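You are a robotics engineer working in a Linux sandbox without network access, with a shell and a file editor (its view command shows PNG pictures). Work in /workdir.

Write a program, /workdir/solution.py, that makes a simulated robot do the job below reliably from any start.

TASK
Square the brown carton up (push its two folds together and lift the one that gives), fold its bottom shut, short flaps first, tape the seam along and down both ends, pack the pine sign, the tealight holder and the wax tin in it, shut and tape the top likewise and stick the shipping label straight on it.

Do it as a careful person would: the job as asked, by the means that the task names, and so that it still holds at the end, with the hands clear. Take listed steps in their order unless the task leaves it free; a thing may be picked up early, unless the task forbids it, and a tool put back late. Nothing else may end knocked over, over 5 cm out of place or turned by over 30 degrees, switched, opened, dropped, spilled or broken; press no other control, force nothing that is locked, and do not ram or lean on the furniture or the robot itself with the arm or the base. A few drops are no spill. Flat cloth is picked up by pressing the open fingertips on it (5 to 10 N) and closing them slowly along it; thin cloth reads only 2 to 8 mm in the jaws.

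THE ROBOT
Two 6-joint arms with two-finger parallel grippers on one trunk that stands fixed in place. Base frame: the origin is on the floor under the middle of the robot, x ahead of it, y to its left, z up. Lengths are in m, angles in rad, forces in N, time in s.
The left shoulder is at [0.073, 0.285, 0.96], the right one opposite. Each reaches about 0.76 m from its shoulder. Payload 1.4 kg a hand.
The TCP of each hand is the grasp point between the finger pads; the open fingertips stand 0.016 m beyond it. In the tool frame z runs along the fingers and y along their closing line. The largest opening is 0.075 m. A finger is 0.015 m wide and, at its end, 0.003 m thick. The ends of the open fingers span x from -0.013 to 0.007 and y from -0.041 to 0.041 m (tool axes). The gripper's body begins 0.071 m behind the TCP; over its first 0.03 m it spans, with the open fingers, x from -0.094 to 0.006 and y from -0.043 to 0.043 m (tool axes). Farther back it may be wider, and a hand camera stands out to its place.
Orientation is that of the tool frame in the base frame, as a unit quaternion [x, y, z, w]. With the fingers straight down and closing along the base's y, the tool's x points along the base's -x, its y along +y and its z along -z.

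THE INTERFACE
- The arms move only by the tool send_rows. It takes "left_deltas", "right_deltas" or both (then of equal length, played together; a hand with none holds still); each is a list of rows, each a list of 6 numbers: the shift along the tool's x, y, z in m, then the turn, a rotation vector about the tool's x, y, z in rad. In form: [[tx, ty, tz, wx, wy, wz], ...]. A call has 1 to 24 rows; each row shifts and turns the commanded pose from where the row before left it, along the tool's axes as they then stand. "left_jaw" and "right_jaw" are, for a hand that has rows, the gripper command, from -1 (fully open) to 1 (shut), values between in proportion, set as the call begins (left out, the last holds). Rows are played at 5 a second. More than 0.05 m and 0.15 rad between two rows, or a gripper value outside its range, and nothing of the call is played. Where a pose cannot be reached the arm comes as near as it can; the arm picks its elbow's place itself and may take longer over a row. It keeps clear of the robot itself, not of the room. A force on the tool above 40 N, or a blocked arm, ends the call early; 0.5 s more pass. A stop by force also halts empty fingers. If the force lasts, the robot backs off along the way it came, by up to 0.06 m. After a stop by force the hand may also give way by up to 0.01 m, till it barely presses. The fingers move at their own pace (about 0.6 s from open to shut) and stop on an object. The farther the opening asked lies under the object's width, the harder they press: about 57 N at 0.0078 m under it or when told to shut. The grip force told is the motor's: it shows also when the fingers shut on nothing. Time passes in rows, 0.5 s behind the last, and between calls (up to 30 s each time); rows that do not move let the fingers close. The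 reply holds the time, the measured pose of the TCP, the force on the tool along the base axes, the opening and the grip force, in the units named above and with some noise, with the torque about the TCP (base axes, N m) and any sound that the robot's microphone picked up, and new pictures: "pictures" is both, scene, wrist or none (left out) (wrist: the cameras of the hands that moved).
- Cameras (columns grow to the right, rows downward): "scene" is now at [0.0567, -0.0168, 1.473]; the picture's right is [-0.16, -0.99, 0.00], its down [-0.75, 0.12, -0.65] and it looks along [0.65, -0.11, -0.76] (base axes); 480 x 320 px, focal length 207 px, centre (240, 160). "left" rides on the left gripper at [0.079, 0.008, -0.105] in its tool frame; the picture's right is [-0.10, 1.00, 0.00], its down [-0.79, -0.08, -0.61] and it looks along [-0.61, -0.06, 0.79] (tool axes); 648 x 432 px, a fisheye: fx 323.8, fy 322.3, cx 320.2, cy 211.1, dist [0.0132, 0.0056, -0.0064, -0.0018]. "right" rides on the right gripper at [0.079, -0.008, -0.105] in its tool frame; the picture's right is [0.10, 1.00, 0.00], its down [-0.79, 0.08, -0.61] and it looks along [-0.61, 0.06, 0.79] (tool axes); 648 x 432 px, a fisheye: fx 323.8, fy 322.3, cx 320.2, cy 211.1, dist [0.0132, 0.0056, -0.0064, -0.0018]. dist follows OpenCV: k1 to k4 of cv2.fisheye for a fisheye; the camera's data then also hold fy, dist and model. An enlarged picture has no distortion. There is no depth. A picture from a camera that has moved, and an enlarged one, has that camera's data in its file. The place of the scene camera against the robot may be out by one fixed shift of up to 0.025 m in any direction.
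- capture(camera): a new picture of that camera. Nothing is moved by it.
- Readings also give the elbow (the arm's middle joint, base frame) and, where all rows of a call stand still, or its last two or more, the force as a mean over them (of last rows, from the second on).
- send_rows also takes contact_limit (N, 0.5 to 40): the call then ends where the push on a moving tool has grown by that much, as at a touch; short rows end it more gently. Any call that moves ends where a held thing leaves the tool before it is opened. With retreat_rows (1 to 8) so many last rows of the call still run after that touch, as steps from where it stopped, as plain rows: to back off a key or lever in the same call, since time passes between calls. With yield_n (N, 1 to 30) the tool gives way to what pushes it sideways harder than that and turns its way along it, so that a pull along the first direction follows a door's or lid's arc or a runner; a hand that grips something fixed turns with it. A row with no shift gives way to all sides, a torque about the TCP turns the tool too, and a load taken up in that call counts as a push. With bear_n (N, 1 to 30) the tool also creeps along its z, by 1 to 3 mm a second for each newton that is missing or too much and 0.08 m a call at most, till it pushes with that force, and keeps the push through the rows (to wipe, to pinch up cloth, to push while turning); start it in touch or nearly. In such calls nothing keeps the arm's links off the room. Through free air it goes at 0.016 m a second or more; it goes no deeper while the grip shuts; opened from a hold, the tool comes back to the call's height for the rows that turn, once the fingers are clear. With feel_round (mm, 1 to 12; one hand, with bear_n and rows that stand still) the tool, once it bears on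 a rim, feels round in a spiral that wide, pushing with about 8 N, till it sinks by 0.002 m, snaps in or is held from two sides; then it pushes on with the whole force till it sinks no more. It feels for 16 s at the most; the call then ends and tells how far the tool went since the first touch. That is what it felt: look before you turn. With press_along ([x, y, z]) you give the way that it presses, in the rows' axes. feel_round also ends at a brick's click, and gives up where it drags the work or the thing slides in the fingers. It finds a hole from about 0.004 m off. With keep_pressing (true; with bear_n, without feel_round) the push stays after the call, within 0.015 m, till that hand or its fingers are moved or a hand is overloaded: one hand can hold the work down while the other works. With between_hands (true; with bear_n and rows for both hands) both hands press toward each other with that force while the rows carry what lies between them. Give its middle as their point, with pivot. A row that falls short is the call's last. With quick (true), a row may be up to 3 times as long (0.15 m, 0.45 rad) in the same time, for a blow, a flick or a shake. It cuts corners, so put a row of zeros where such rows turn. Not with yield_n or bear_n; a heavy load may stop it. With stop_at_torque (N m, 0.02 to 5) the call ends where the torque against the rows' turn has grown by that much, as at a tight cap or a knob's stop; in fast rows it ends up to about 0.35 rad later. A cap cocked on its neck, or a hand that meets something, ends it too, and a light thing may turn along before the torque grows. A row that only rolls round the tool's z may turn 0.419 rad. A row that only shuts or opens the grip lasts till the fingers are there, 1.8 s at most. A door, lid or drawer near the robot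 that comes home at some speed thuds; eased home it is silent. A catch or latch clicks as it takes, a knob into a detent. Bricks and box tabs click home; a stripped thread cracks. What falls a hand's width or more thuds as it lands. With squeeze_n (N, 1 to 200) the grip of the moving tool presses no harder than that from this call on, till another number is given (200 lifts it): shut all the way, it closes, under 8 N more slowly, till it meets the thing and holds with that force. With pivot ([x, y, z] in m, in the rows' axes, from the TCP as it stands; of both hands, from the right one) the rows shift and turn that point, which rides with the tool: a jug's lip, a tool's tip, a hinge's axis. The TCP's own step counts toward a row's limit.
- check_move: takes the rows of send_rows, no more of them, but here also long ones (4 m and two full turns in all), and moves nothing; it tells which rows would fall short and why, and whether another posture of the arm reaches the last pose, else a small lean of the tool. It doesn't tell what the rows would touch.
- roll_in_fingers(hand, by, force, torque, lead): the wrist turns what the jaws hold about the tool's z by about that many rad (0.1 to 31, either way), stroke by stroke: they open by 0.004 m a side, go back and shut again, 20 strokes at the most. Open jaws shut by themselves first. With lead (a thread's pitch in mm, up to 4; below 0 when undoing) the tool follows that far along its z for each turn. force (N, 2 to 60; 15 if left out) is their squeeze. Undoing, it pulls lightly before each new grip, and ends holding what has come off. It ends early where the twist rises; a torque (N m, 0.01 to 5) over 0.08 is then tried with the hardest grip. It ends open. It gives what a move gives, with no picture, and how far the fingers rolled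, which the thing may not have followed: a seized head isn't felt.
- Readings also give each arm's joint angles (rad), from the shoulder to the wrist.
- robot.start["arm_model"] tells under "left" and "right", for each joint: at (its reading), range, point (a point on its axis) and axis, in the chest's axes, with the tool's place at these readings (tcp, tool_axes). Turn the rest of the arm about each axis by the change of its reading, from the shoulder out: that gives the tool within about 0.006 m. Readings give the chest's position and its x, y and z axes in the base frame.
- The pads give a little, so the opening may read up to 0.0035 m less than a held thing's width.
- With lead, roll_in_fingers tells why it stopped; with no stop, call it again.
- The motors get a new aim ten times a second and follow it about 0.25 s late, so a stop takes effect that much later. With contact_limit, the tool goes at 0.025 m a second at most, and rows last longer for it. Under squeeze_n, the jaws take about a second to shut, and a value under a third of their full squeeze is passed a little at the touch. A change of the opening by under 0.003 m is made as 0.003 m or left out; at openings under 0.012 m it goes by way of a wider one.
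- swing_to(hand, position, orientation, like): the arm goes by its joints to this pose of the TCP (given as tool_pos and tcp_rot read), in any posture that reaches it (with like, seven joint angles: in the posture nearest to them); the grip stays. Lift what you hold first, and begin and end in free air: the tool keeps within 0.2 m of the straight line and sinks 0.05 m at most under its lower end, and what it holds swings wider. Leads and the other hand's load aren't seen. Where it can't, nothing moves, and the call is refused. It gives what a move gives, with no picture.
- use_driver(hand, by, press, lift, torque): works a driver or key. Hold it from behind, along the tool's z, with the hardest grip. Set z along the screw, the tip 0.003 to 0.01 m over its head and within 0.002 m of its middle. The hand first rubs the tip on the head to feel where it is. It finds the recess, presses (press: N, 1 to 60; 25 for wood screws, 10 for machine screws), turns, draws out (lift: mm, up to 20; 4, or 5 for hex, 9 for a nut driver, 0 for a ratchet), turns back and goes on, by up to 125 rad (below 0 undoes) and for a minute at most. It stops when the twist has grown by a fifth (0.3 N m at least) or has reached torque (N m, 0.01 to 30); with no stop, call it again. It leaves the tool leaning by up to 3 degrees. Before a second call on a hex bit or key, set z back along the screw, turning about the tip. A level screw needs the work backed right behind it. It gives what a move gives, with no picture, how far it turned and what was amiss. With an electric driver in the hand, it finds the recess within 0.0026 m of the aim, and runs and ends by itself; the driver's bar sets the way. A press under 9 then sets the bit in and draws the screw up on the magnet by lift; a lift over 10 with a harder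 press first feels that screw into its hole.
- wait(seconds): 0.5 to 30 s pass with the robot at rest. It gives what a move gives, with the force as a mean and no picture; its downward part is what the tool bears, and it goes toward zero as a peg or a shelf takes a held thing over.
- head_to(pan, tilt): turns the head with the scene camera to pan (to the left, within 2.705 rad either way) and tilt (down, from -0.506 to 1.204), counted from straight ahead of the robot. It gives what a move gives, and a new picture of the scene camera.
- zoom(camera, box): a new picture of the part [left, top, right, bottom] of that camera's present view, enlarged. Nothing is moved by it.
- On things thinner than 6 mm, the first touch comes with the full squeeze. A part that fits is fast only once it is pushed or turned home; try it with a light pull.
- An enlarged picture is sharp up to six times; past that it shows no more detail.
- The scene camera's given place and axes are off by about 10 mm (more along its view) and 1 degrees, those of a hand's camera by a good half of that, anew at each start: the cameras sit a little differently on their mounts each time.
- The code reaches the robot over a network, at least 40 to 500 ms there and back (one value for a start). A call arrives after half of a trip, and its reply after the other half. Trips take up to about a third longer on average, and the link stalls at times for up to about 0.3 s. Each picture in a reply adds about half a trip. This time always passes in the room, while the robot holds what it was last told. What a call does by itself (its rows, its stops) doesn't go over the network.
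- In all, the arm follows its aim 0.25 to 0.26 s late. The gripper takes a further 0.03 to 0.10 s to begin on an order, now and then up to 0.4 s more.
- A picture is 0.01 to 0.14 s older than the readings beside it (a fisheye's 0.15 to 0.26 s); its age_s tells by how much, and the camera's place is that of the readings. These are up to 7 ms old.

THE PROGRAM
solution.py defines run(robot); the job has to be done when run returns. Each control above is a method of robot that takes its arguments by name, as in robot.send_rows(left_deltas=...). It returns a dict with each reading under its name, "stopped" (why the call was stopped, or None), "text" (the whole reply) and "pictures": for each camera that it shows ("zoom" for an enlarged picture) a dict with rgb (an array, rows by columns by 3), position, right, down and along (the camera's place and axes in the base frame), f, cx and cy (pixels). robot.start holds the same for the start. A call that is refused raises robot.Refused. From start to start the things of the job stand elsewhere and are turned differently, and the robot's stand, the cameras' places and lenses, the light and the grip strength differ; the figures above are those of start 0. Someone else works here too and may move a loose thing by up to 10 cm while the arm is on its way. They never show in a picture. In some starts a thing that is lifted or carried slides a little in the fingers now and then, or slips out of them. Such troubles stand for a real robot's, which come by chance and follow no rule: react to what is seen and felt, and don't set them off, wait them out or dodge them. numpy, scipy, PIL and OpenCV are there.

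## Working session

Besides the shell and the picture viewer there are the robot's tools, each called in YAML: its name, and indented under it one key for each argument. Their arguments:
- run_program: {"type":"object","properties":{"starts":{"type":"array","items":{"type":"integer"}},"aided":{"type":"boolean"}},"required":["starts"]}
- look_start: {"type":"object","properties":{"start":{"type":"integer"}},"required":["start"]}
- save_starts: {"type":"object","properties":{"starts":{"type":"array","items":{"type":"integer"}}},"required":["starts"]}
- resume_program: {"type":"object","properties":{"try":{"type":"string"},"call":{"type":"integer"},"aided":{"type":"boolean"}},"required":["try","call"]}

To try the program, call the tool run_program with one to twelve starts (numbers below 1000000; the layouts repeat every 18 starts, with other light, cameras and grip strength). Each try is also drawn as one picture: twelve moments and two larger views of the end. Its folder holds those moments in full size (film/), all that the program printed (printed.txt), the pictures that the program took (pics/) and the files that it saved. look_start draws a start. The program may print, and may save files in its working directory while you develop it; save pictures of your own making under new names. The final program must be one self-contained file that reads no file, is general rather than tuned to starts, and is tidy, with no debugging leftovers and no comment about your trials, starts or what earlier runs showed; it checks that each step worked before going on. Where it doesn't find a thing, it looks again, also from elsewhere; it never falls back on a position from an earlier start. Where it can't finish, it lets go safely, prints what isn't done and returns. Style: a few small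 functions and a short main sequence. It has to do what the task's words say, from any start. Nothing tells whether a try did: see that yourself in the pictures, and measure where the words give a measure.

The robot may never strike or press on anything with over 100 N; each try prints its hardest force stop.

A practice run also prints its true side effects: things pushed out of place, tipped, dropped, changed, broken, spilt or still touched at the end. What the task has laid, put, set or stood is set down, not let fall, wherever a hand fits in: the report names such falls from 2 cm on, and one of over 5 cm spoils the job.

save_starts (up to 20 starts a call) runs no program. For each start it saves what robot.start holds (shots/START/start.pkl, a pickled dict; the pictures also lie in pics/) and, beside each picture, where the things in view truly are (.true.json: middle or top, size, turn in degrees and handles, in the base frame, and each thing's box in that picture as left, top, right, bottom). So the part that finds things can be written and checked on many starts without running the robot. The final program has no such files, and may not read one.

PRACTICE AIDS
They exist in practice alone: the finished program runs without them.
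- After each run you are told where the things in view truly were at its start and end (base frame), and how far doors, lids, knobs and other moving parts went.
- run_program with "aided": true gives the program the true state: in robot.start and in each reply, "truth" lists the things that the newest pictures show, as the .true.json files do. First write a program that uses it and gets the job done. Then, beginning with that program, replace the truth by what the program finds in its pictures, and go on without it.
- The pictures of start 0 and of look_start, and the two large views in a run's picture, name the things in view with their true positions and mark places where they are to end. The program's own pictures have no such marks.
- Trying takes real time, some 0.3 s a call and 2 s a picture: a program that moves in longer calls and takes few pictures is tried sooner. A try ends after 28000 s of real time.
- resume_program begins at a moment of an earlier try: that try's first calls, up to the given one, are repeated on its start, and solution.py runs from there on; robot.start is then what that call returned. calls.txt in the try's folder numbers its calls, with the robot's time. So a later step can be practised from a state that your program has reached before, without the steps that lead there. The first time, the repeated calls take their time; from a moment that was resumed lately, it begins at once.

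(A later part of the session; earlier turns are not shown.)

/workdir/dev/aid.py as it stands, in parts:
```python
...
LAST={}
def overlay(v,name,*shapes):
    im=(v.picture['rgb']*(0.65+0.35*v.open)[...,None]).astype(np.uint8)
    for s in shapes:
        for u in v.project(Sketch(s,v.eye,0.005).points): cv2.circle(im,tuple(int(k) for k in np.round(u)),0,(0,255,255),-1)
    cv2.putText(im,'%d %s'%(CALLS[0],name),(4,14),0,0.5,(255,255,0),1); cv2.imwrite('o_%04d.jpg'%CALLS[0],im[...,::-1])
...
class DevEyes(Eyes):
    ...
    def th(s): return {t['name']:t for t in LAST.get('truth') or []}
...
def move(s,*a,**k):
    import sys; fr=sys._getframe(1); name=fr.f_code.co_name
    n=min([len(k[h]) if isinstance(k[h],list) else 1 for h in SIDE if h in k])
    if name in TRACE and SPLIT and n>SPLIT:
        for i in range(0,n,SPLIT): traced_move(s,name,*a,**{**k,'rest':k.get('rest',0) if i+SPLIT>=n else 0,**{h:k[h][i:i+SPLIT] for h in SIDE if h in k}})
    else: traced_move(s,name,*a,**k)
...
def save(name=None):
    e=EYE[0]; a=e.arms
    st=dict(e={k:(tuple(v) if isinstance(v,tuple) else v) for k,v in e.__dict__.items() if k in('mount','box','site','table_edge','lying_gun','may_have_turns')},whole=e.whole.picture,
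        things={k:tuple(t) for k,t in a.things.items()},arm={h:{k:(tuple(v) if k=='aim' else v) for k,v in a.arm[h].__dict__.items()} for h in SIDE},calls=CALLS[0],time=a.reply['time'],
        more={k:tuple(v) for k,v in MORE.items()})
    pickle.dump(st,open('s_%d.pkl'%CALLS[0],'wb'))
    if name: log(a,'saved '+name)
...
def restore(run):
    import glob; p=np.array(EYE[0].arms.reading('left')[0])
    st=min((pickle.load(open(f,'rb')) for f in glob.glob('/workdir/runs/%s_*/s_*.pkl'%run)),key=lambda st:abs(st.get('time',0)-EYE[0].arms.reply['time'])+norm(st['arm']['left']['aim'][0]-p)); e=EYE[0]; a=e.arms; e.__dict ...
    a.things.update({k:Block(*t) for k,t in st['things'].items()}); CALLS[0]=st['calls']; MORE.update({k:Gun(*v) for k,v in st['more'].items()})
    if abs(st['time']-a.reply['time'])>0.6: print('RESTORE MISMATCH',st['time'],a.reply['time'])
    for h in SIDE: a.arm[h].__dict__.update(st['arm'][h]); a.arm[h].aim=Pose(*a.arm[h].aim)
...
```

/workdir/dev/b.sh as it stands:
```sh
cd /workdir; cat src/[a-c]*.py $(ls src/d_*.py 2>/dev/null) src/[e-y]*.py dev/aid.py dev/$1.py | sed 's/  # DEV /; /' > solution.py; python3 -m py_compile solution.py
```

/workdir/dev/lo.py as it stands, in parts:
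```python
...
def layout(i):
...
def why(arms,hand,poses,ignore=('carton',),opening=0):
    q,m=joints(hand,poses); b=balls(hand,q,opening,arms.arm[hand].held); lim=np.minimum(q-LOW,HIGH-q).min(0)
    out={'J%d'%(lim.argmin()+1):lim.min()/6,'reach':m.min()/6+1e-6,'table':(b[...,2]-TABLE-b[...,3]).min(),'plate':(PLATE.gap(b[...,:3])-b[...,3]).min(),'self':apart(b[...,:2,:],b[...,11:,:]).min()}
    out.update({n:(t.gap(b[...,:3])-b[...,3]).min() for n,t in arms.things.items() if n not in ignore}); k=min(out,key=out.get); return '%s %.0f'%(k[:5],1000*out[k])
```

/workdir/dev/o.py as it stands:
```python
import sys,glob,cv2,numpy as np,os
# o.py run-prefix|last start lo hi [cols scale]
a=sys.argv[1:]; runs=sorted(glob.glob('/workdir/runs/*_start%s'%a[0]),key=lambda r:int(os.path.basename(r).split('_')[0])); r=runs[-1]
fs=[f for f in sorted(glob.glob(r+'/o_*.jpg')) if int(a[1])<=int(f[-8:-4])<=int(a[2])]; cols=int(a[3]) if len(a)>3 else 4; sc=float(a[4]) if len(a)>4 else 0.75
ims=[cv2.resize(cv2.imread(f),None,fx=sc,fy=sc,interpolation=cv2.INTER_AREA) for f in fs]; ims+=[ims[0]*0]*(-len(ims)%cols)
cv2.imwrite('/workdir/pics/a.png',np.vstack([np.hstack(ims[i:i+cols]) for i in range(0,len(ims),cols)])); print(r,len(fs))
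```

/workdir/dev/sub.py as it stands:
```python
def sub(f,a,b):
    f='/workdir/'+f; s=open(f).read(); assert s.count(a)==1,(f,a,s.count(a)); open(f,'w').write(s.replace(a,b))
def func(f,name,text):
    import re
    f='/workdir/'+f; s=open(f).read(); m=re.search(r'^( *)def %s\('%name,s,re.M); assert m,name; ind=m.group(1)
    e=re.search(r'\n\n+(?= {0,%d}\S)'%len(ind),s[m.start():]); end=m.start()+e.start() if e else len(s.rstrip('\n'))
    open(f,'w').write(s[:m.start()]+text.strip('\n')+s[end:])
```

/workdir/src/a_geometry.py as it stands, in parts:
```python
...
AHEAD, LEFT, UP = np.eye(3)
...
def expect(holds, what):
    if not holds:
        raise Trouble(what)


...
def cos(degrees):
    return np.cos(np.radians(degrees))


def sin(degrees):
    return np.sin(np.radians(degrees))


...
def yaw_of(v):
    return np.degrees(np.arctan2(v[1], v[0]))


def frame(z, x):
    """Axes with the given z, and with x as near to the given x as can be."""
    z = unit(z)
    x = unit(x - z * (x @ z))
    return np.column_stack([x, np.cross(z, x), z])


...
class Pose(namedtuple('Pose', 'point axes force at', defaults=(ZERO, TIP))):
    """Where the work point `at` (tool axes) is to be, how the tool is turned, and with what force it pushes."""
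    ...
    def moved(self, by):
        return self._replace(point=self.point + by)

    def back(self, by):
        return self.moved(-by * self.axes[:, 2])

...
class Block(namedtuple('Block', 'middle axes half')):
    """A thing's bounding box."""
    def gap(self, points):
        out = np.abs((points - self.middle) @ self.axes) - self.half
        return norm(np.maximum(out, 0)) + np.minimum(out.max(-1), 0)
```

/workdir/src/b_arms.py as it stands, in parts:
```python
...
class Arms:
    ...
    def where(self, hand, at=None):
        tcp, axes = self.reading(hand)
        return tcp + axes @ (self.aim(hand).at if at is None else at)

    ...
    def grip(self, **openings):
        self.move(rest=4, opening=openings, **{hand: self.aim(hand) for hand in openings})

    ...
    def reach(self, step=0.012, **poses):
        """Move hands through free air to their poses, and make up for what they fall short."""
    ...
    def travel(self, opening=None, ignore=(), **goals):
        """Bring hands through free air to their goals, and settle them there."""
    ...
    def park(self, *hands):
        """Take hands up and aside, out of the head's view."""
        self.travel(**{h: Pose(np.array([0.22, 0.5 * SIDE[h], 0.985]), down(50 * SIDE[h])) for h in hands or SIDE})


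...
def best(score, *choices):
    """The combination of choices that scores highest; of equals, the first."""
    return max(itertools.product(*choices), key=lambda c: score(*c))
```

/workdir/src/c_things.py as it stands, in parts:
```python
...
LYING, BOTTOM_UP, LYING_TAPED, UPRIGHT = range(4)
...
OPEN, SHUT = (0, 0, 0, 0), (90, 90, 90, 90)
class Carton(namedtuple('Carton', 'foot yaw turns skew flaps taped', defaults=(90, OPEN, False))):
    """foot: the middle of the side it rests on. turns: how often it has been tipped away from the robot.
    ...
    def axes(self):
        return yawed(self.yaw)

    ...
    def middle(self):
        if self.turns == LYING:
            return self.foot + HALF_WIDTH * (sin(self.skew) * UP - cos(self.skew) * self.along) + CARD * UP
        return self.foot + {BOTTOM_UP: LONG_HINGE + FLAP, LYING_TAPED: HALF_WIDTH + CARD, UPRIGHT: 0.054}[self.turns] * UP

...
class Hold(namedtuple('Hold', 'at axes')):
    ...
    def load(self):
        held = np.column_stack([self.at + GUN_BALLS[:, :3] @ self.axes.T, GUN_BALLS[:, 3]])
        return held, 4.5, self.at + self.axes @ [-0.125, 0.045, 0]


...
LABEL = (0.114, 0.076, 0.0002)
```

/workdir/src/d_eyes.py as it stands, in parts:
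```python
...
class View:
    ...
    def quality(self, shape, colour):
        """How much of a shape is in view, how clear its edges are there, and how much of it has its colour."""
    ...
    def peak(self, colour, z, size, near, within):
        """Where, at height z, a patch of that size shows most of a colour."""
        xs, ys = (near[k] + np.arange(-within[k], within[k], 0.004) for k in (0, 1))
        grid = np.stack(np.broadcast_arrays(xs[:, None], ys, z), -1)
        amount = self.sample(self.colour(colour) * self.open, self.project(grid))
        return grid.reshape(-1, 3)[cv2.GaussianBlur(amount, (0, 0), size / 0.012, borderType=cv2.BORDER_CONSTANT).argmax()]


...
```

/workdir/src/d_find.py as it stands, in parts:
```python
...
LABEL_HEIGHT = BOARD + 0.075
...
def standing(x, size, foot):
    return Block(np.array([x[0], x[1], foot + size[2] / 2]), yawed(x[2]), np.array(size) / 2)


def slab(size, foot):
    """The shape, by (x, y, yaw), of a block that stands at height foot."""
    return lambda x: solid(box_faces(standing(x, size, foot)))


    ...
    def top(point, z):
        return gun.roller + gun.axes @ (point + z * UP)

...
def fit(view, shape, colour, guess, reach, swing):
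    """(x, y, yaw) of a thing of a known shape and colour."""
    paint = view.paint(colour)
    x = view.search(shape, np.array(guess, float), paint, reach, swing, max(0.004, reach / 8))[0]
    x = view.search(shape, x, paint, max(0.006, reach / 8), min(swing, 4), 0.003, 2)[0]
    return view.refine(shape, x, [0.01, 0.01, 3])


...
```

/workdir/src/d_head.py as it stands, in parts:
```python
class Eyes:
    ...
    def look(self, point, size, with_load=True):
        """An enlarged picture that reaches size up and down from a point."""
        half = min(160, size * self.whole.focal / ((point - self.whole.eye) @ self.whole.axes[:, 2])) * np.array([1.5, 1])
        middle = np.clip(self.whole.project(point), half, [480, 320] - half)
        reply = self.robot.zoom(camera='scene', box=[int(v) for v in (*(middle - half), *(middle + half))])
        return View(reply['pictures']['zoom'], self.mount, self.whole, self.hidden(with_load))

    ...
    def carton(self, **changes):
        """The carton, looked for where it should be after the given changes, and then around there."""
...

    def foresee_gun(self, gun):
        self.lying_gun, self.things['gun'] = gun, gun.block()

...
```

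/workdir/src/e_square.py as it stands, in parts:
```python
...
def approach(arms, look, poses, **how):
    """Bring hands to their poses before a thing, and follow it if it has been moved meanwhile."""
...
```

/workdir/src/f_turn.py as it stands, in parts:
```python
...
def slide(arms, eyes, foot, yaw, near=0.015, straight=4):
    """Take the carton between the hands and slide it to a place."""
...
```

View /workdir/pics/a.png

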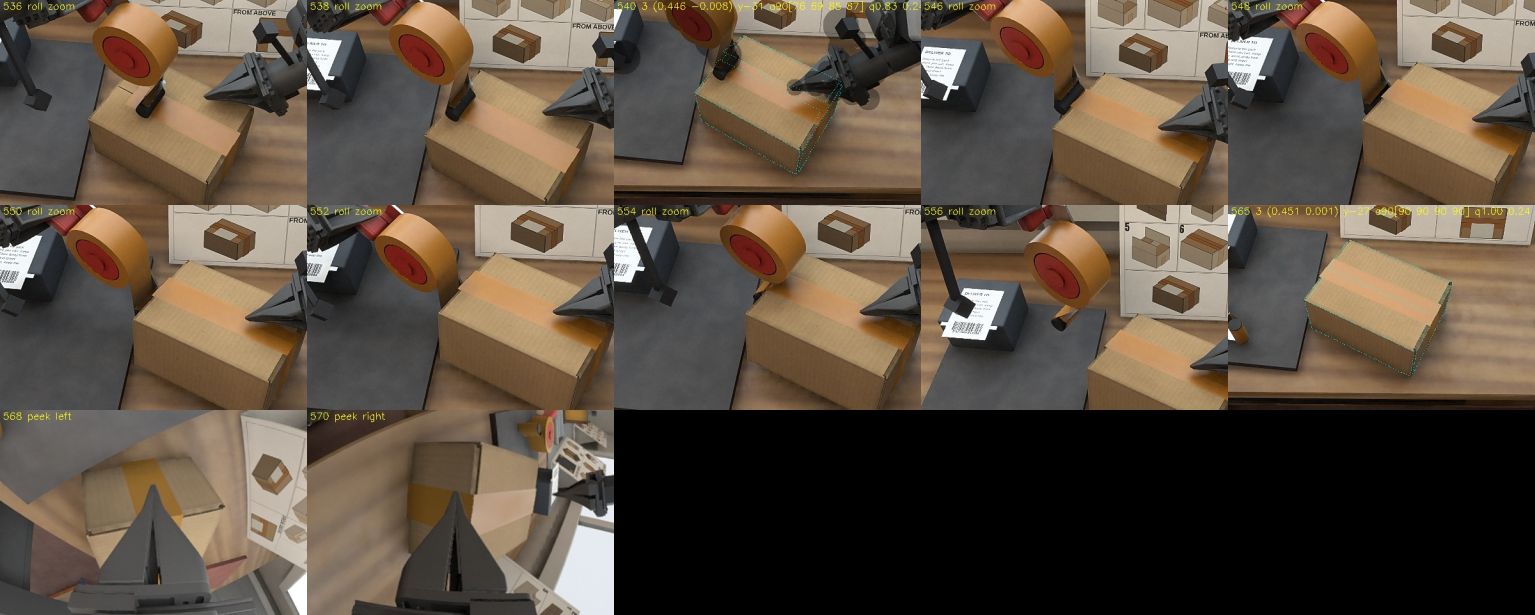

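```bash
cd /workdir && cat dev/off.py && python3 - <<'E'
import pickle,json,glob
f=open('runs/126_start4/data.pkl','rb'); recs=[]
while True:
    try: recs.append(pickle.load(f))
    except EOFError: break
for r in recs[-1:]:
    for t in r['truth'] or []: print(t)
print(json.load(open(glob.glob('shots/4/pics/*scene*.true.json')[0])) if glob.glob('shots/4/pics/*scene*.true.json') else glob.glob('shots/4/*'))
E
ls pics | head -50; ls shots | tr '\n' ' '
```

```text
# offline helpers: exec(open('dev/off.py').read())
import glob,pickle,sys
exec(''.join(open(f).read() for f in sorted(glob.glob('/workdir/src/[a-y]*.py'))+['/workdir/dev/aid.py']).replace('  # DEV ','; '))
def records(run):
    f=open(glob.glob('/workdir/runs/%s*/data.pkl'%run)[0],'rb'); whole=None
    while True:
        try: d=pickle.load(f)
        except EOFError: return
        if d['whole'] is not None: whole=View(d['whole'],d['mount'])
        whole.remount(d['mount']); d['pic']['rgb']=cv2.imdecode(d['pic']['rgb'],1); d['w']=whole
        d['view']=lambda d=d:View(d['pic'],d['mount'],d['w'],d['hidden']); d['th']={t['name']:t for t in d['truth'] or []}
        yield d
def drawn(v,text,*shapes):
    im=(v.picture['rgb']*(0.65+0.35*v.open)[...,None]).astype(np.uint8)
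    for s in shapes:
        for u in v.project(Sketch(s,v.eye,0.005).points): cv2.circle(im,tuple(int(k) for k in np.round(u)),0,(0,255,255),-1)
    cv2.putText(im,text,(4,14),0,0.5,(255,255,0),1); return im[...,::-1]
def sheet(ims,cols=3,sc=1.0):
    ims=[cv2.resize(i,None,fx=sc,fy=sc,interpolation=cv2.INTER_AREA) for i in ims]; ims+=[ims[0]*0]*(-len(ims)%cols)
    cv2.imwrite('/workdir/pics/a.png',np.vstack([np.hstack(ims[i:i+cols]) for i in range(0,len(ims),cols)]))
{'name': 'brown carton', 'centre': [0.516, -0.033, 0.792], 'size': [0.21, 0.101, 0.004], 'yaw': -117.0, 'tilt': 90, 'foot_top_z': [0.742, 0.843]}
{'name': 'pine sign', 'centre': [0.478, -0.013, 0.757], 'size': [0.14, 0.05, 0.019], 'yaw': 62.0, 'tilt': 0, 'foot_top_z': [0.747, 0.766]}
{'name': 'brown carton inside', 'top': [0.448, 0.003, 0.748], 'size': [0.198, 0.138], 'yaw': -117.0}
{'name': 'wax tin', 'centre': [0.48, -0.014, 0.78], 'size': [0.056, 0.056, 0.028], 'yaw': 61.0, 'tilt': 0, 'foot_top_z': [0.766, 0.794]}
{'name': 'shipping label', 'centre': [0.588, 0.34, 0.83], 'size': [0.076, 0.114, 0.0], 'yaw': -95.0, 'tilt': 0, 'foot_top_z': [0.829, 0.831]}
{'name': 'red tape gun', 'centre': [0.429, 0.402, 0.784], 'size': [0.307, 0.125, 0.058], 'yaw': -83.0, 'tilt': 0, 'foot_top_z': [0.755, 0.813], 'handles': [[0.401, 0.493, 0.784]]}
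{'name': 'red work board', 'centre': [0.477, -0.548, 0.747], 'size': [0.2, 0.26, 0.015], 'yaw': -35.0, 'tilt': 0, 'foot_top_z': [0.74, 0.755]}
{'name': 'black work board', 'centre': [0.516, 0.274, 0.747], 'size': [0.28, 0.33, 0.015], 'yaw': -95.0, 'tilt': 0, 'foot_top_z': [0.74, 0.755]}
{'time_s': 0.0, 'things': [{'name': 'pine sign', 'centre': [0.517, -0.491, 0.764], 'size': [0.14, 0.05, 0.019], 'yaw': -33.0, 'tilt': 0, 'foot_top_z': [0.755, 0.774], 'box': [346, 172, 367, 208]}, {'name': 'brown carton inside', 'top': [0.453, -0.12, 0.818], 'size': [0.198, 0.138], 'yaw': -94.0}, {'name': 'tealight holder', 'centre': [0.49, -0.618, 0.775], 'size': [0.052, 0.052, 0.04], 'yaw': -39.0, 'tilt': 0, 'foot_top_z': [0.755, 0.795], 'box': [384, 179, 407, 202]}, {'name': 'wax tin', 'centre': [0.409, -0.562, 0.769], 'size': [0.056, 0.056, 0.028], 'yaw': -35.0, 'tilt': 0, 'foot_top_z': [0.755, 0.783], 'box': [382, 203, 403, 222]}, {'name': 'shipping label', 'centre': [0.588, 0.34, 0.83], 'size': [0.076, 0.114, 0.0], 'yaw': -95.0, 'tilt': 0, 'foot_top_z': [0.829, 0.831], 'box': [105, 170, 132, 182]}, {'name': 'brown carton left bottom flap', 'centre': [0.415, -0.087, 0.748], 'handles': [[0.383, -0.109, 0.749]], 'moves': 'turns', 'axis': [-0.07, -1.0, 0.03], 'pivot': [0.453, -0.09, 0.748], 'now': 0.0, 'shut_open': [90.0, 0.0], 'box': [228, 217, 274, 242]}, {'name': 'brown carton front bottom flap', 'centre': [0.409, -0.117, 0.742], 'handles': [[0.381, -0.081, 0.742]], 'moves': 'turns', 'axis': [0.07, 1.0, 0.0], 'pivot': [0.447, -0.119, 0.742], 'now': 0.0, 'shut_open': [90.0, 0.0], 'box': [228, 219, 293, 243]}, {'name': 'brown carton left wall', 'centre': [0.499, -0.093, 0.748], 'moves': 'turns', 'axis': [-1.0, 0.07, 0.0], 'pivot': [0.494, -0.168, 0.749], 'now': 2.0, 'shut_open': [90.0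, 0.0], 'box': [258, 194, 271, 217]}, {'name': 'brown carton back bottom flap', 'centre': [0.399, -0.266, 0.751], 'handles': [[0.367, -0.298, 0.751]], 'moves': 'turns', 'axis': [-0.07, -1.0, 0.0], 'pivot': [0.437, -0.269, 0.751], 'now': 0.0, 'shut_open': [90.0, 0.0], 'box': [273, 216, 340, 240]}, {'name': 'red work board', 'centre': [0.477, -0.548, 0.747], 'size': [0.2, 0.26, 0.015], 'yaw': -35.0, 'tilt': 0, 'foot_top_z': [0.74, 0.755], 'box': [332, 167, 418, 240]}, {'name': 'brown carton right bottom flap', 'centre': [0.4, -0.297, 0.744], 'handles': [[0.372, -0.271, 0.744]], 'moves': 'turns', 'axis': [0.07, 1.0, -0.03], 'pivot': [0.439, -0.299, 0.744], 'now': -0.0, 'shut_open': [90.0, 0.0]}, {'name': 'brown carton left top flap', 'centre': [0.584, -0.099, 0.748], 'handles': [[0.614, -0.101, 0.748]], 'moves': 'turns', 'axis': [0.07, 1.0, -0.03], 'pivot': [0.546, -0.096, 0.748], 'now': 0.0, 'shut_open': [90.0, 0.0], 'box': [244, 177, 267, 194]}, {'name': 'brown carton back wall', 'centre': [0.487, -0.272, 0.751], 'moves': 'turns', 'axis': [-1.0, 0.07, 0.0], 'pivot': [0.48, -0.377, 0.749], 'now': 178.0, 'shut_open': [90.0, 0.0], 'box': [267, 191, 334, 219]}, {'name': 'red tape gun', 'centre': [0.504, 0.207, 0.784], 'size': [0.307, 0.125, 0.058], 'yaw': -5.0, 'tilt': 0, 'foot_top_z': [0.755, 0.813], 'handles': [[0.409, 0.199, 0.784]], 'box': [148, 208, 172, 257]}, {'name': 'black work board', 'centre': [0.516, 0.274, 0.747], 'size': [0.28, 0.33, 0.015], 'yaw': -95.0, 'tilt': 0, 'foot_top_z': [0.74, 0.755], 'box': [95, 201, 184, 264]}]}
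a.png
all_scene.png
b.png
0 1 10 11 12 13 14 15 16 17 2 3 4 5 6 7 8 9 
```

```bash
cd /workdir && cat dev/lo.py && cat > dev/l1.py <<'E'
exec(open('dev/lo.py').read().split('#MAIN')[0])
E
grep -n "label" src/*.py | head
```

```text
exec(open('/workdir/dev/off.py').read())
import json,types
def layout(i):
    st=pickle.load(open(f'/workdir/shots/{i}/start.pkl','rb')); arms=Arms(types.SimpleNamespace(start=st)); e=Eyes(None,arms)
    try:
        d=pickle.load(open(f'/workdir/dev/lay{i}.pkl','rb'))
    except FileNotFoundError:
        th={}
        for c in ('scene','left','right'):
            for t in json.load(open(f'/workdir/shots/{i}/pics/000_{c}.true.json'))['things']: th.setdefault(t['name'],t)
        v=View(st['pictures']['scene'],np.zeros(6),None,e.hidden()); t=th['brown carton inside']; yaw=t['yaw']+90; c=on_table(np.array(t['top'])+0.045*yawed(yaw)[:,0]); box=Carton(c,yaw,0,2)
        T=arms.things
        def seen(name,size,col,near,swing,add):
            if name in th: return {'centre':th[name]['centre'],'yaw':th[name]['yaw']}
            x=fit(v,slab(size,TABLE),col,[*v.peak(col,BOARD,0.22,near,(0.28,0.32))[:2],0],0.08,swing); print('(seen',name,x.round(2),')'); return {'centre':x,'yaw':x[2]-add}
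        b=seen('black work board',BLACK_BOARD,'black',(0.5,0.38),30,90); r=seen('red work board',RED_BOARD,'maroon',(0.45,-0.4),90,0)
        T['black board']=board=standing([*b['centre'][:2],b['yaw']+90],BLACK_BOARD,TABLE); T['red board']=standing([*r['centre'][:2],r['yaw']],RED_BOARD,TABLE)
        T['feeder']=Block(board.middle + board.axes @ [0.083, 0.072, 0.045], board.axes, np.array([0.069, 0.06, 0.0375]))
        T['leaflet']=leaflet(fit(v, leaflet_shape, 'grey', [box.middle[0] + 0.2, box.middle[1], 0], 0.13, 5))
        stand=gun_stand(arms); T['gun']=stand.block()
        d=dict(things={k:tuple(t) for k,t in T.items()},edge=table_edge(v,box.middle),box=tuple(box),stand=tuple(stand),th=th); pickle.dump(d,open(f'/workdir/dev/lay{i}.pkl','wb'))
    arms.things.update({k:Block(*t) for k,t in d['things'].items()}); e.table_edge=d['edge']; e.box=Carton(*d['box']); e.site=choose_site(arms,e.box); e.stand=Gun(*d['stand']); e.th=d['th']
    return arms,e
def why(arms,hand,poses,ignore=('carton',),opening=0):
    q,m=joints(hand,poses); b=balls(hand,q,opening,arms.arm[hand].held); lim=np.minimum(q-LOW,HIGH-q).min(0)
    out={'J%d'%(lim.argmin()+1):lim.min()/6,'reach':m.min()/6+1e-6,'table':(b[...,2]-TABLE-b[...,3]).min(),'plate':(PLATE.gap(b[...,:3])-b[...,3]).min(),'self':apart(b[...,:2,:],b[...,11:,:]).min()}
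    out.update({n:(t.gap(b[...,:3])-b[...,3]).min() for n,t in arms.things.items() if n not in ignore}); k=min(out,key=out.get); return '%s %.0f'%(k[:5],1000*out[k])
src/a_geometry.py:1:"""Square up a flat carton, close and tape its bottom, pack it, close and tape its top, and label it."""
```

```bash
cd /workdir && cat > src/j_label.py <<'E'


# ---------------------------------------------------------------- the label

BITE = 0.013


def label_pinch(point, way, pitch, flip):
    """The jaws one above the other at the label's end; way is level and runs along the label."""
    return Pose(point, frame(cos(pitch) * way - sin(pitch) * UP, flip * np.cross(way, UP)))


def label_place(box, side):
    """On one of the long flaps, beside the seam."""
    return box.top + 0.03 * side * box.across


def laying(box, side, flip, angle, lift=0.0):
    """The left hand, with the label's free end at its place and the label rising from there by angle."""
    end = label_place(box, side) - LABEL[0] / 2 * box.along
    return label_pinch(end + (LABEL[0] - BITE) * (cos(angle) * box.along + sin(angle) * UP) + lift * UP, -box.along, 35, flip)


def laying_style(arms, box):
    def room(side, flip):
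        return min(0.02, arms.room(['carton'], 0.012, left=[laying(box, side, flip, *how) for how in ((50, 0.03), (25, 0), (3, 0))]))

    style = best(room, (-1, 1), (1, -1))
    return style, room(*style)


def peel_label(arms, eyes, flip):
    """Pinch the end that hangs over the feeder, and peel the label off backward and up."""
    def pinch(label, pitch):
        return label_pinch(label.middle - (LABEL[0] / 2 - BITE) * label.axes[:, 0], label.axes[:, 0], pitch, flip)

    def room(pitch):
        pose = pinch(eyes.things['label'], pitch)
        return min(0.015, arms.room(['feeder', 'label'], 0.04, left=[pose, pose.back(0.05), pose.moved(0.14 * UP)]))

    eyes.label()
    pitch, = best(room, (35, 42, 50))  # DEV print('pitch', pitch, room(pitch))
    label = approach(arms, eyes.label, lambda label: dict(left=pinch(label, pitch).back(0.05)), opening=0.04)
    arms.reach(left=pinch(label, pitch).back(0.03))
    arms.move(step=0.008, rest=1, left=pinch(label, pitch))
    arms.grip(left=0)
    eyes.things.pop('label')
    arms.move(step=0.008, left=pinch(label, pitch).moved(label.axes @ [-0.02, 0, 0.04]))
    arms.move(step=0.015, left=pinch(label, pitch).moved(label.axes @ [-0.04, 0, 0.15]))
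E
python3 - <<'E'
exec(open('/workdir/dev/sub.py').read())
sub('src/d_head.py',"    def foresee_gun(self, gun):",'''    def label(self):
        """The label on its feeder; its x points away from the robot."""
        was, shape = self.things.get('label', self.things['feeder']), slab(LABEL, LABEL_HEIGHT)
        view = self.look(was.middle, 0.15)
        x = fit(view, shape, 'white', [*view.peak('white', LABEL_HEIGHT, 0.07, was.middle, (0.11, 0.11))[:2], yaw_of(was.axes[:, 0])], 0.024, 15)
        shown, edges, coloured = view.quality(shape(x), 'white')  # DEV overlay(view, 'label q%.2f %.2f %.2f' % (shown, edges, coloured), shape(x)); print('label', x)
        expect(shown > 0.3 and edges > 0.15 and coloured > 0.5, 'the label is not found')
        self.things['label'] = standing(x, LABEL, LABEL_HEIGHT)
        return self.things['label']

    def foresee_gun(self, gun):''')
E
cat > dev/l1.py <<'E'
exec(open('dev/lo.py').read())
for i in range(18):
    arms,e=layout(i); arms.things.pop('gun'); b=arms.things['black board']; lab=Block(b.middle+b.axes@[0.065,0.072,0.0825],b.axes,np.array(LABEL)/2)
    out=[]
    for flip in (1,-1):
        for pitch in (28,35,42,50):
            p=label_pinch(lab.middle-(0.057-BITE)*lab.axes[:,0],lab.axes[:,0],pitch,flip)
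            out.append(why(arms,'left',[p,p.back(0.05),p.moved(lab.axes@[-0.04,0,0.15])],('feeder',),0.04))
    o2=[]
    for yaw in (-27,-10):
        box=Carton(e.site,yaw,UPRIGHT,90,SHUT,True)
        o2+=[why(arms,'left',[laying(box,s,f,*h) for h in ((50,0.03),(25,0),(3,0))],opening=0.012) for s in(-1,1) for f in (1,-1)]
    print(i,lab.middle[:2].round(2),round(yaw_of(b.axes[:,0])),'|'.join(out),'\n     ','|'.join(o2))
E
python3 dev/l1.py
```

```text
0 [0.73 0.76] -1 reach -153|reach -180|reach -215|reach -258|reach -51|reach -77|reach -115|reach -160 
      J4 23|J6 -129|J4 -15|J6 -137|J5 96|J6 -163|J4 93|J6 -166
1 [0.5  0.41] 0 black 53|black 63|black 69|black 75|J3 25|J3 43|J6 49|J6 47 
      J4 15|J6 -127|J4 -40|J6 -134|J5 96|J6 -165|J4 85|J6 -168
2 [0.56 0.34] -1 black 53|black 63|black 69|black 75|black 53|black 63|black 69|black 75 
      J4 39|J6 -166|J4 -31|J6 -168|J5 99|J6 -120|plate 95|J6 -129
3 [0.55 0.49] -3 black 53|black 63|black 69|black 75|J6 27|J6 20|J6 14|J6 10 
      J4 24|J6 -130|J4 -14|J6 -137|J5 96|J6 -162|J4 93|J6 -165
4 [0.59 0.34] -5 black 53|black 63|black 69|black 75|black 53|black 63|J6 65|J6 64 
      J4 -32|J6 -143|reach -88|J6 -148|plate 96|J6 -143|reach 29|J6 -149
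5 [0.58 0.53] 4 black 53|black 63|black 69|black 75|J6 39|J6 32|J6 27|J6 23 
      J4 23|J6 -129|J4 -16|J6 -137|J5 96|J6 -163|J4 92|J6 -166
6 [0.65 0.45] 3 black 53|black 63|black 69|black 75|black 53|J6 60|J6 58|J6 55 
      J4 7|J6 -124|J4 -54|J6 -132|J5 96|J6 -168|J4 78|J6 -170
7 [0.56 0.33] -3 black 53|black 63|black 69|black 75|black 53|black 63|black 69|J6 74 
      J4 19|J6 -158|reach -39|J6 -161|J5 99|J6 -127|reach 79|J6 -135
8 [0.46 0.48] 0 black 53|black 63|black 69|black 75|J6 12|J6 5|J6 0|J6 -2 
      J4 21|J6 -129|J4 -20|J6 -136|J5 96|J6 -163|leafl 85|J6 -166
9 [0.55 0.39] 0 black 53|black 63|black 69|black 75|black 53|black 63|J6 61|J6 60 
      J4 20|J6 -128|J4 -24|J6 -136|J5 96|J6 -164|J4 89|J6 -167
10 [0.49 0.55] -3 black 53|black 63|black 69|black 75|J6 -13|J6 -22|J6 -28|J6 -32 
      J4 24|J6 -130|J4 -12|J6 -137|J5 96|J6 -162|leafl 84|J6 -165
11 [0.54 0.43] 4 black 53|black 63|black 69|black 75|J3 50|J6 62|J6 61|J6 59 
      J4 21|J6 -129|J4 -20|J6 -136|J5 96|J6 -163|J4 91|J6 -166
12 [0.57 0.39] -9 black 53|black 63|black 69|black 75|J6 41|J6 35|J6 31|J6 27 
      J4 23|J6 -129|J4 -17|J6 -137|J5 96|J6 -163|J4 92|J6 -166
13 [0.6  0.29] -7 black 53|black 63|black 69|black 75|black 53|black 63|black 69|black 75 
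      J4 38|J6 -179|reach -35|J6 -179|black 100|J6 -102|reach 86|J6 -113
14 [0.28 0.36] 1 self -48|self -38|plate -35|plate -28|J2 -209|J2 -145|J6 -162|plate -28 
      J4 47|J6 -158|J4 14|J6 -161|plate 91|J6 -129|leafl 83|J6 -138
15 [0.29 0.32] 13 J3 -570|J2 -141|J2 -38|plate -28|J3 -41|J3 -29|plate -31|plate -22 
      J4 45|J6 -174|J4 -26|J6 -175|J5 101|J6 -111|leafl 86|J6 -122
16 [0.44 0.45] 5 plate 26|J3 49|J3 68|black 75|J3 -4|J3 14|J6 36|J6 34 
      J4 40|J6 -136|J4 14|J6 -143|plate 82|J6 -156|leafl 78|J6 -160
17 [0.33 0.36] 1 plate -33|plate -25|plate -26|plate -13|J3 -545|J2 -71|J3 -27|plate -13 
      J4 34|J6 -152|J4 -16|J6 -156|J5 98|J6 -136|plate 96|J6 -143
```

```bash
cd /workdir && cat > dev/l1.py <<'E'
exec(open('dev/lo.py').read())
for i in range(18):
    arms,e=layout(i); arms.things.pop('gun'); b=arms.things['black board']; t=e.th.get('shipping label'); bb=e.th.get('black work board')
    if not t: print(i,'no label',b.middle[:2].round(2),bb and bb['centre']); continue
    lab=standing([*t['centre'][:2],t['yaw']+90],LABEL,LABEL_HEIGHT)
    out=[]
    for flip in (1,):
        for pitch in (28,35,42,50,58):
            p=label_pinch(lab.middle-(0.057-BITE)*lab.axes[:,0],lab.axes[:,0],pitch,flip)
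            out.append(why(arms,'left',[p,p.back(0.05),p.moved(lab.axes@[-0.04,0,0.15])],('feeder','black board'),0.04))
    print(i,lab.middle[:2].round(2),t['yaw']+90,b.middle[:2].round(2),bb and bb['centre'][:2],'|'.join(out))
E
python3 dev/l1.py
```

```text
0 [0.63 0.35] 3.0 [0.66 0.69] None table 68|table 78|table 84|table 90|table 96
1 [0.5  0.41] 0.0 [0.44 0.34] [0.44, 0.335] J3 54|J3 70|table 84|table 90|table 96
2 [0.56 0.34] -1.0 [0.49 0.27] [0.493, 0.273] J3 66|table 78|table 84|table 90|table 96
3 [0.57 0.5 ] -3.0 [0.49 0.42] None table 68|table 78|table 84|table 90|table 96
4 [0.59 0.34] -5.0 [0.52 0.27] [0.516, 0.274] table 68|table 78|table 84|table 90|table 96
5 [0.57 0.44] 5.0 [0.52 0.46] None table 68|table 78|table 84|table 90|table 96
6 [0.65 0.45] 3.0 [0.58 0.38] [0.585, 0.377] table 68|table 78|table 84|table 90|plate 94
7 [0.56 0.33] -3.0 [0.49 0.26] [0.494, 0.264] table 68|table 78|table 84|table 90|table 96
8 [0.48 0.47] 0.0 [0.39 0.41] None table 68|table 78|table 84|table 90|table 96
9 [0.57 0.39] 1.0 [0.49 0.32] None table 68|table 78|table 84|table 90|table 96
10 [0.49 0.55] -3.0 [0.42 0.48] [0.424, 0.48] table 68|table 78|table 84|table 90|table 96
11 [0.54 0.43] 4.0 [0.48 0.35] [0.481, 0.349] table 68|table 78|table 84|table 90|table 96
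12 [0.56 0.39] -10.0 [0.49 0.32] None table 68|table 78|table 84|table 90|table 96
13 [0.63 0.38] -2.0 [0.53 0.23] None table 68|table 78|table 84|table 90|table 96
14 [0.4  0.36] 0.0 [0.21 0.29] None J3 -15|J3 4|J3 25|J3 50|plate 72
15 [0.42 0.34] 1.0 [0.24 0.24] None J3 -19|J3 1|J3 23|J3 50|J3 75
16 [0.44 0.45] 5.0 [0.38 0.37] [0.382, 0.37] plate 26|J3 49|J3 68|table 90|table 96
17 [0.46 0.36] -1.0 [0.26 0.29] None J3 17|J3 34|J3 55|J3 81|table 96
```

```bash
cd /workdir && python3 - <<'E'
import re
s=open('src/j_label.py').read()
s=s.replace('pitch, flip):\n    """The jaws','pitch):\n    """The jaws').replace('flip * np.cross','np.cross').replace('def laying(box, side, flip, angle','def laying(box, side, angle').replace('-box.along, 35, flip)','-box.along, 35)')
s=s.replace('''    def room(side, flip):
        return min(0.02, arms.room(['carton'], 0.012, left=[laying(box, side, flip, *how) for how in ((50, 0.03), (25, 0), (3, 0))]))

    style = best(room, (-1, 1), (1, -1))
    return style, room(*style)''','''    def room(side):
        return min(0.015, arms.room(['carton'], 0.012, left=[laying(box, side, *how) for how in ((50, 0.03), (25, 0), (3, 0))]))

    side, = best(room, (-1, 1))
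    return side, room(side)''').replace('def peel_label(arms, eyes, flip)','def peel_label(arms, eyes)').replace('label.axes[:, 0], pitch, flip)','label.axes[:, 0], pitch)')
open('src/j_label.py','w').write(s)
import pickle,numpy as np
E
cat > dev/m3.py <<'E'
TRACE={'peel_label','grip','main'}; SHOW='wrist'; FORCES=False
def main(arms,eyes):
    restore('126'); 
    if laying_style(arms,eyes.box)[1]<0.012: slide(arms,eyes,eyes.site,-8); arms.park()
    side,room=laying_style(arms,eyes.box); print(side,room); save('pre')
    peel_label(arms,eyes); save('peeled')
    box=eyes.carton()
    for i in range(1):
        arms.travel(left=laying(box,side,50,0.04)); arms.move(rest=3,left=laying(box,side,50,0.04))
        v=eyes.look(label_place(box,side)+0.06*UP,0.11); overlay(v,'held',slab(LABEL,box.top[2])([*label_place(box,side)[:2],box.yaw+90]))
        print([t for t in LAST['truth'] if 'label' in t['name']],arms.where('left'),arms.gap('left'))
    save('hover')
E
sh dev/b.sh m3
```

```text
(no output)
```

resume_program:
  try: "126_start4"
  call: 565
  aided: true

```text
start 4: the program ran to its end; ended at 1076 s after 29 calls; force stops 0; side effects: order label is still touched; picture: runs/127_start4/film.png
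truly, at the start (base frame, m): pine sign middle [0.517, -0.491, 0.764], turned -33.0 degrees; brown carton inside top [0.453, -0.12, 0.818], turned -94.0 degrees; tealight holder middle [0.49, -0.618, 0.775], turned -39.0 degrees; wax tin middle [0.409, -0.562, 0.769], turned -35.0 degrees; shipping label middle [0.588, 0.34, 0.83], turned -95.0 degrees; brown carton left bottom flap middle [0.415, -0.087, 0.748], turned to 0.0 degrees (shut 90.0, open 0.0); brown carton front bottom flap middle [0.409, -0.117, 0.742], turned to 0.0 degrees (shut 90.0, open 0.0); brown carton left wall middle [0.499, -0.093, 0.748], turned to 2.0 degrees (shut 90.0, open 0.0); brown carton back bottom flap middle [0.399, -0.266, 0.751], turned to 0.0 degrees (shut 90.0, open 0.0); red work board middle [0.477, -0.548, 0.747], turned -35.0 degrees; brown carton right bottom flap middle [0.4, -0.297, 0.744], turned to -0.0 degrees (shut 90.0, open 0.0); brown carton left top flap middle [0.584, -0.099, 0.748], turned to 0.0 degrees (shut 90.0, open 0.0); brown carton back wall middle [0.487, -0.272, 0.751], turned to 178.0 degrees (shut 90.0, open 0.0); red tape gun middle [0.504, 0.207, 0.784], turned -5.0 degrees; black work board middle [0.516, 0.274, 0.747], turned -95.0 degrees
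truly, at the end (base frame, m): brown carton middle [0.516, -0.011, 0.792], turned -95.0 degrees; shipping label middle [0.406, -0.026, 0.936], turned 177.0 degrees; brown carton back top flap middle [0.401, 0.0, 0.843], turned to 90.3 degrees (shut 90.0, open 0.0); brown carton left top flap middle [0.445, 0.065, 0.838], turned to 92.2 degrees (shut 90.0, open 0.0); brown carton front top flap middle [0.478, -0.007, 0.843], turned to 90.5 degrees (shut 90.0, open 0.0); brown carton right top flap middle [0.433, -0.072, 0.835], turned to 97.1 degrees (shut 90.0, open 0.0); brown carton back wall middle [0.363, 0.004, 0.793], turned to 89.8 degrees (shut 90.0, open 0.0); brown carton left wall middle [0.449, 0.103, 0.793], turned to 90.2 degrees (shut 90.0, open 0.0); brown carton right wall middle [0.429, -0.11, 0.793], turned to 90.2 degrees (shut 90.0, open 0.0); brown carton left bottom flap middle [0.445, 0.065, 0.746], turned to 89.7 degrees (shut 90.0, open 0.0); brown carton right bottom flap middle [0.433, -0.072, 0.746], turned to 89.7 degrees (shut 90.0, open 0.0); red work board middle [0.477, -0.548, 0.747], turned -35.0 degrees; black work board middle [0.516, 0.274, 0.747], turned -95.0 degrees; carton leaflet middle [0.745, -0.124, 0.873], turned -92.0 degrees; label feeder middle [0.614, 0.337, 0.792], turned -95.0 degrees
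truly, parts that move: brown carton left bottom flap turns from 90 (shut) to 0 (open) degrees: 0 at the start, 0 to 89.7 on the way, 89.7 at the end; brown carton front bottom flap turns from 90 (shut) to 0 (open) degrees: 0 at the start, 0 to 0 on the way, 0 at the end; brown carton left wall turns from 90 (shut) to 0 (open) degrees: 2 at the start, 2 to 90.2 on the way, 90.2 at the end; brown carton back bottom flap turns from 90 (shut) to 0 (open) degrees: 0 at the start, 0 to 0 on the way, 0 at the end; brown carton right bottom flap turns from 90 (shut) to 0 (open) degrees: -0 at the start, -0 to 89.7 on the way, 89.7 at the end; brown carton left top flap turns from 90 (shut) to 0 (open) degrees: 0 at the start, 0 to 95.6 on the way, 92.2 at the end; brown carton back wall turns from 90 (shut) to 0 (open) degrees: 178 at the start, 89.8 to 178 on the way, 89.8 at the end; brown carton front top flap turns from 90 (shut) to 0 (open) degrees: 90.7 at the start, 90.4 to 90.7 on the way, 90.5 at the end
1025 #565 > slide
1025 #566 BOX 3 (0.451 0.001) y-27 a90[90 90 90 90] ?
{'left': (30, 58, -90), 'right': (30, 70, 90)} [0.012, 0.012]
1032 #569 BOX 3 (0.451 0.001) y-27 a90[90 90 90 90] TRUE 3 (0.448 0.003) y-27 a90[90 90 92 97]
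1041 #574 BOX 3 (0.442 -0.006) y-5 a90[90 90 90 90] TRUE 3 (0.439 -0.003) y-5 a90[90 90 92 97]
-1 0.015
1047 #575 saved pre
label [ 0.592  0.339 -5.401]
pitch 50 0.015
label [ 0.592  0.339 -5.443]
label [ 0.591  0.339 -5.691]
1056 #582  .peel_ L(0 1 -2) T 3 (0.439 -0.003) y-5 a90[90 90 92 97]
1059 #584  .grip L(-15 -2 -15) T 3 (0.439 -0.003) y-5 a90[90 90 92 97]
1061 #586  .peel_ L(0 3 5) T 3 (0.439 -0.003) y-5 a90[90 90 92 97]
1064 #588  .peel_ L(-3 1 2) T 3 (0.439 -0.003) y-5 a90[90 90 92 90]
1064 #588 saved peeled
1071 #592  .main L(3 1 -1) T 3 (0.439 -0.003) y-5 a90[90 90 92 97]
[{'name': 'shipping label', 'centre': [0.406, -0.026, 0.936], 'size': [0.076, 0.114, 0.0], 'yaw': 177.0, 'tilt': 46, 'foot_top_z': [0.897, 0.975]}, {'name': 'label feeder', 'centre': [0.614, 0.337, 0.792], 'size': [0.12, 0.118, 0.075], 'yaw': -95.0, 'tilt': 0, 'foot_top_z': [0.755, 0.83]}] [0.411 0.004 0.966] 0.0
1071 #593 saved hover
```

```bash
cd /workdir && python3 dev/o.py 4 576 999 4 0.8
```

```text
/workdir/runs/127_start4 10
```

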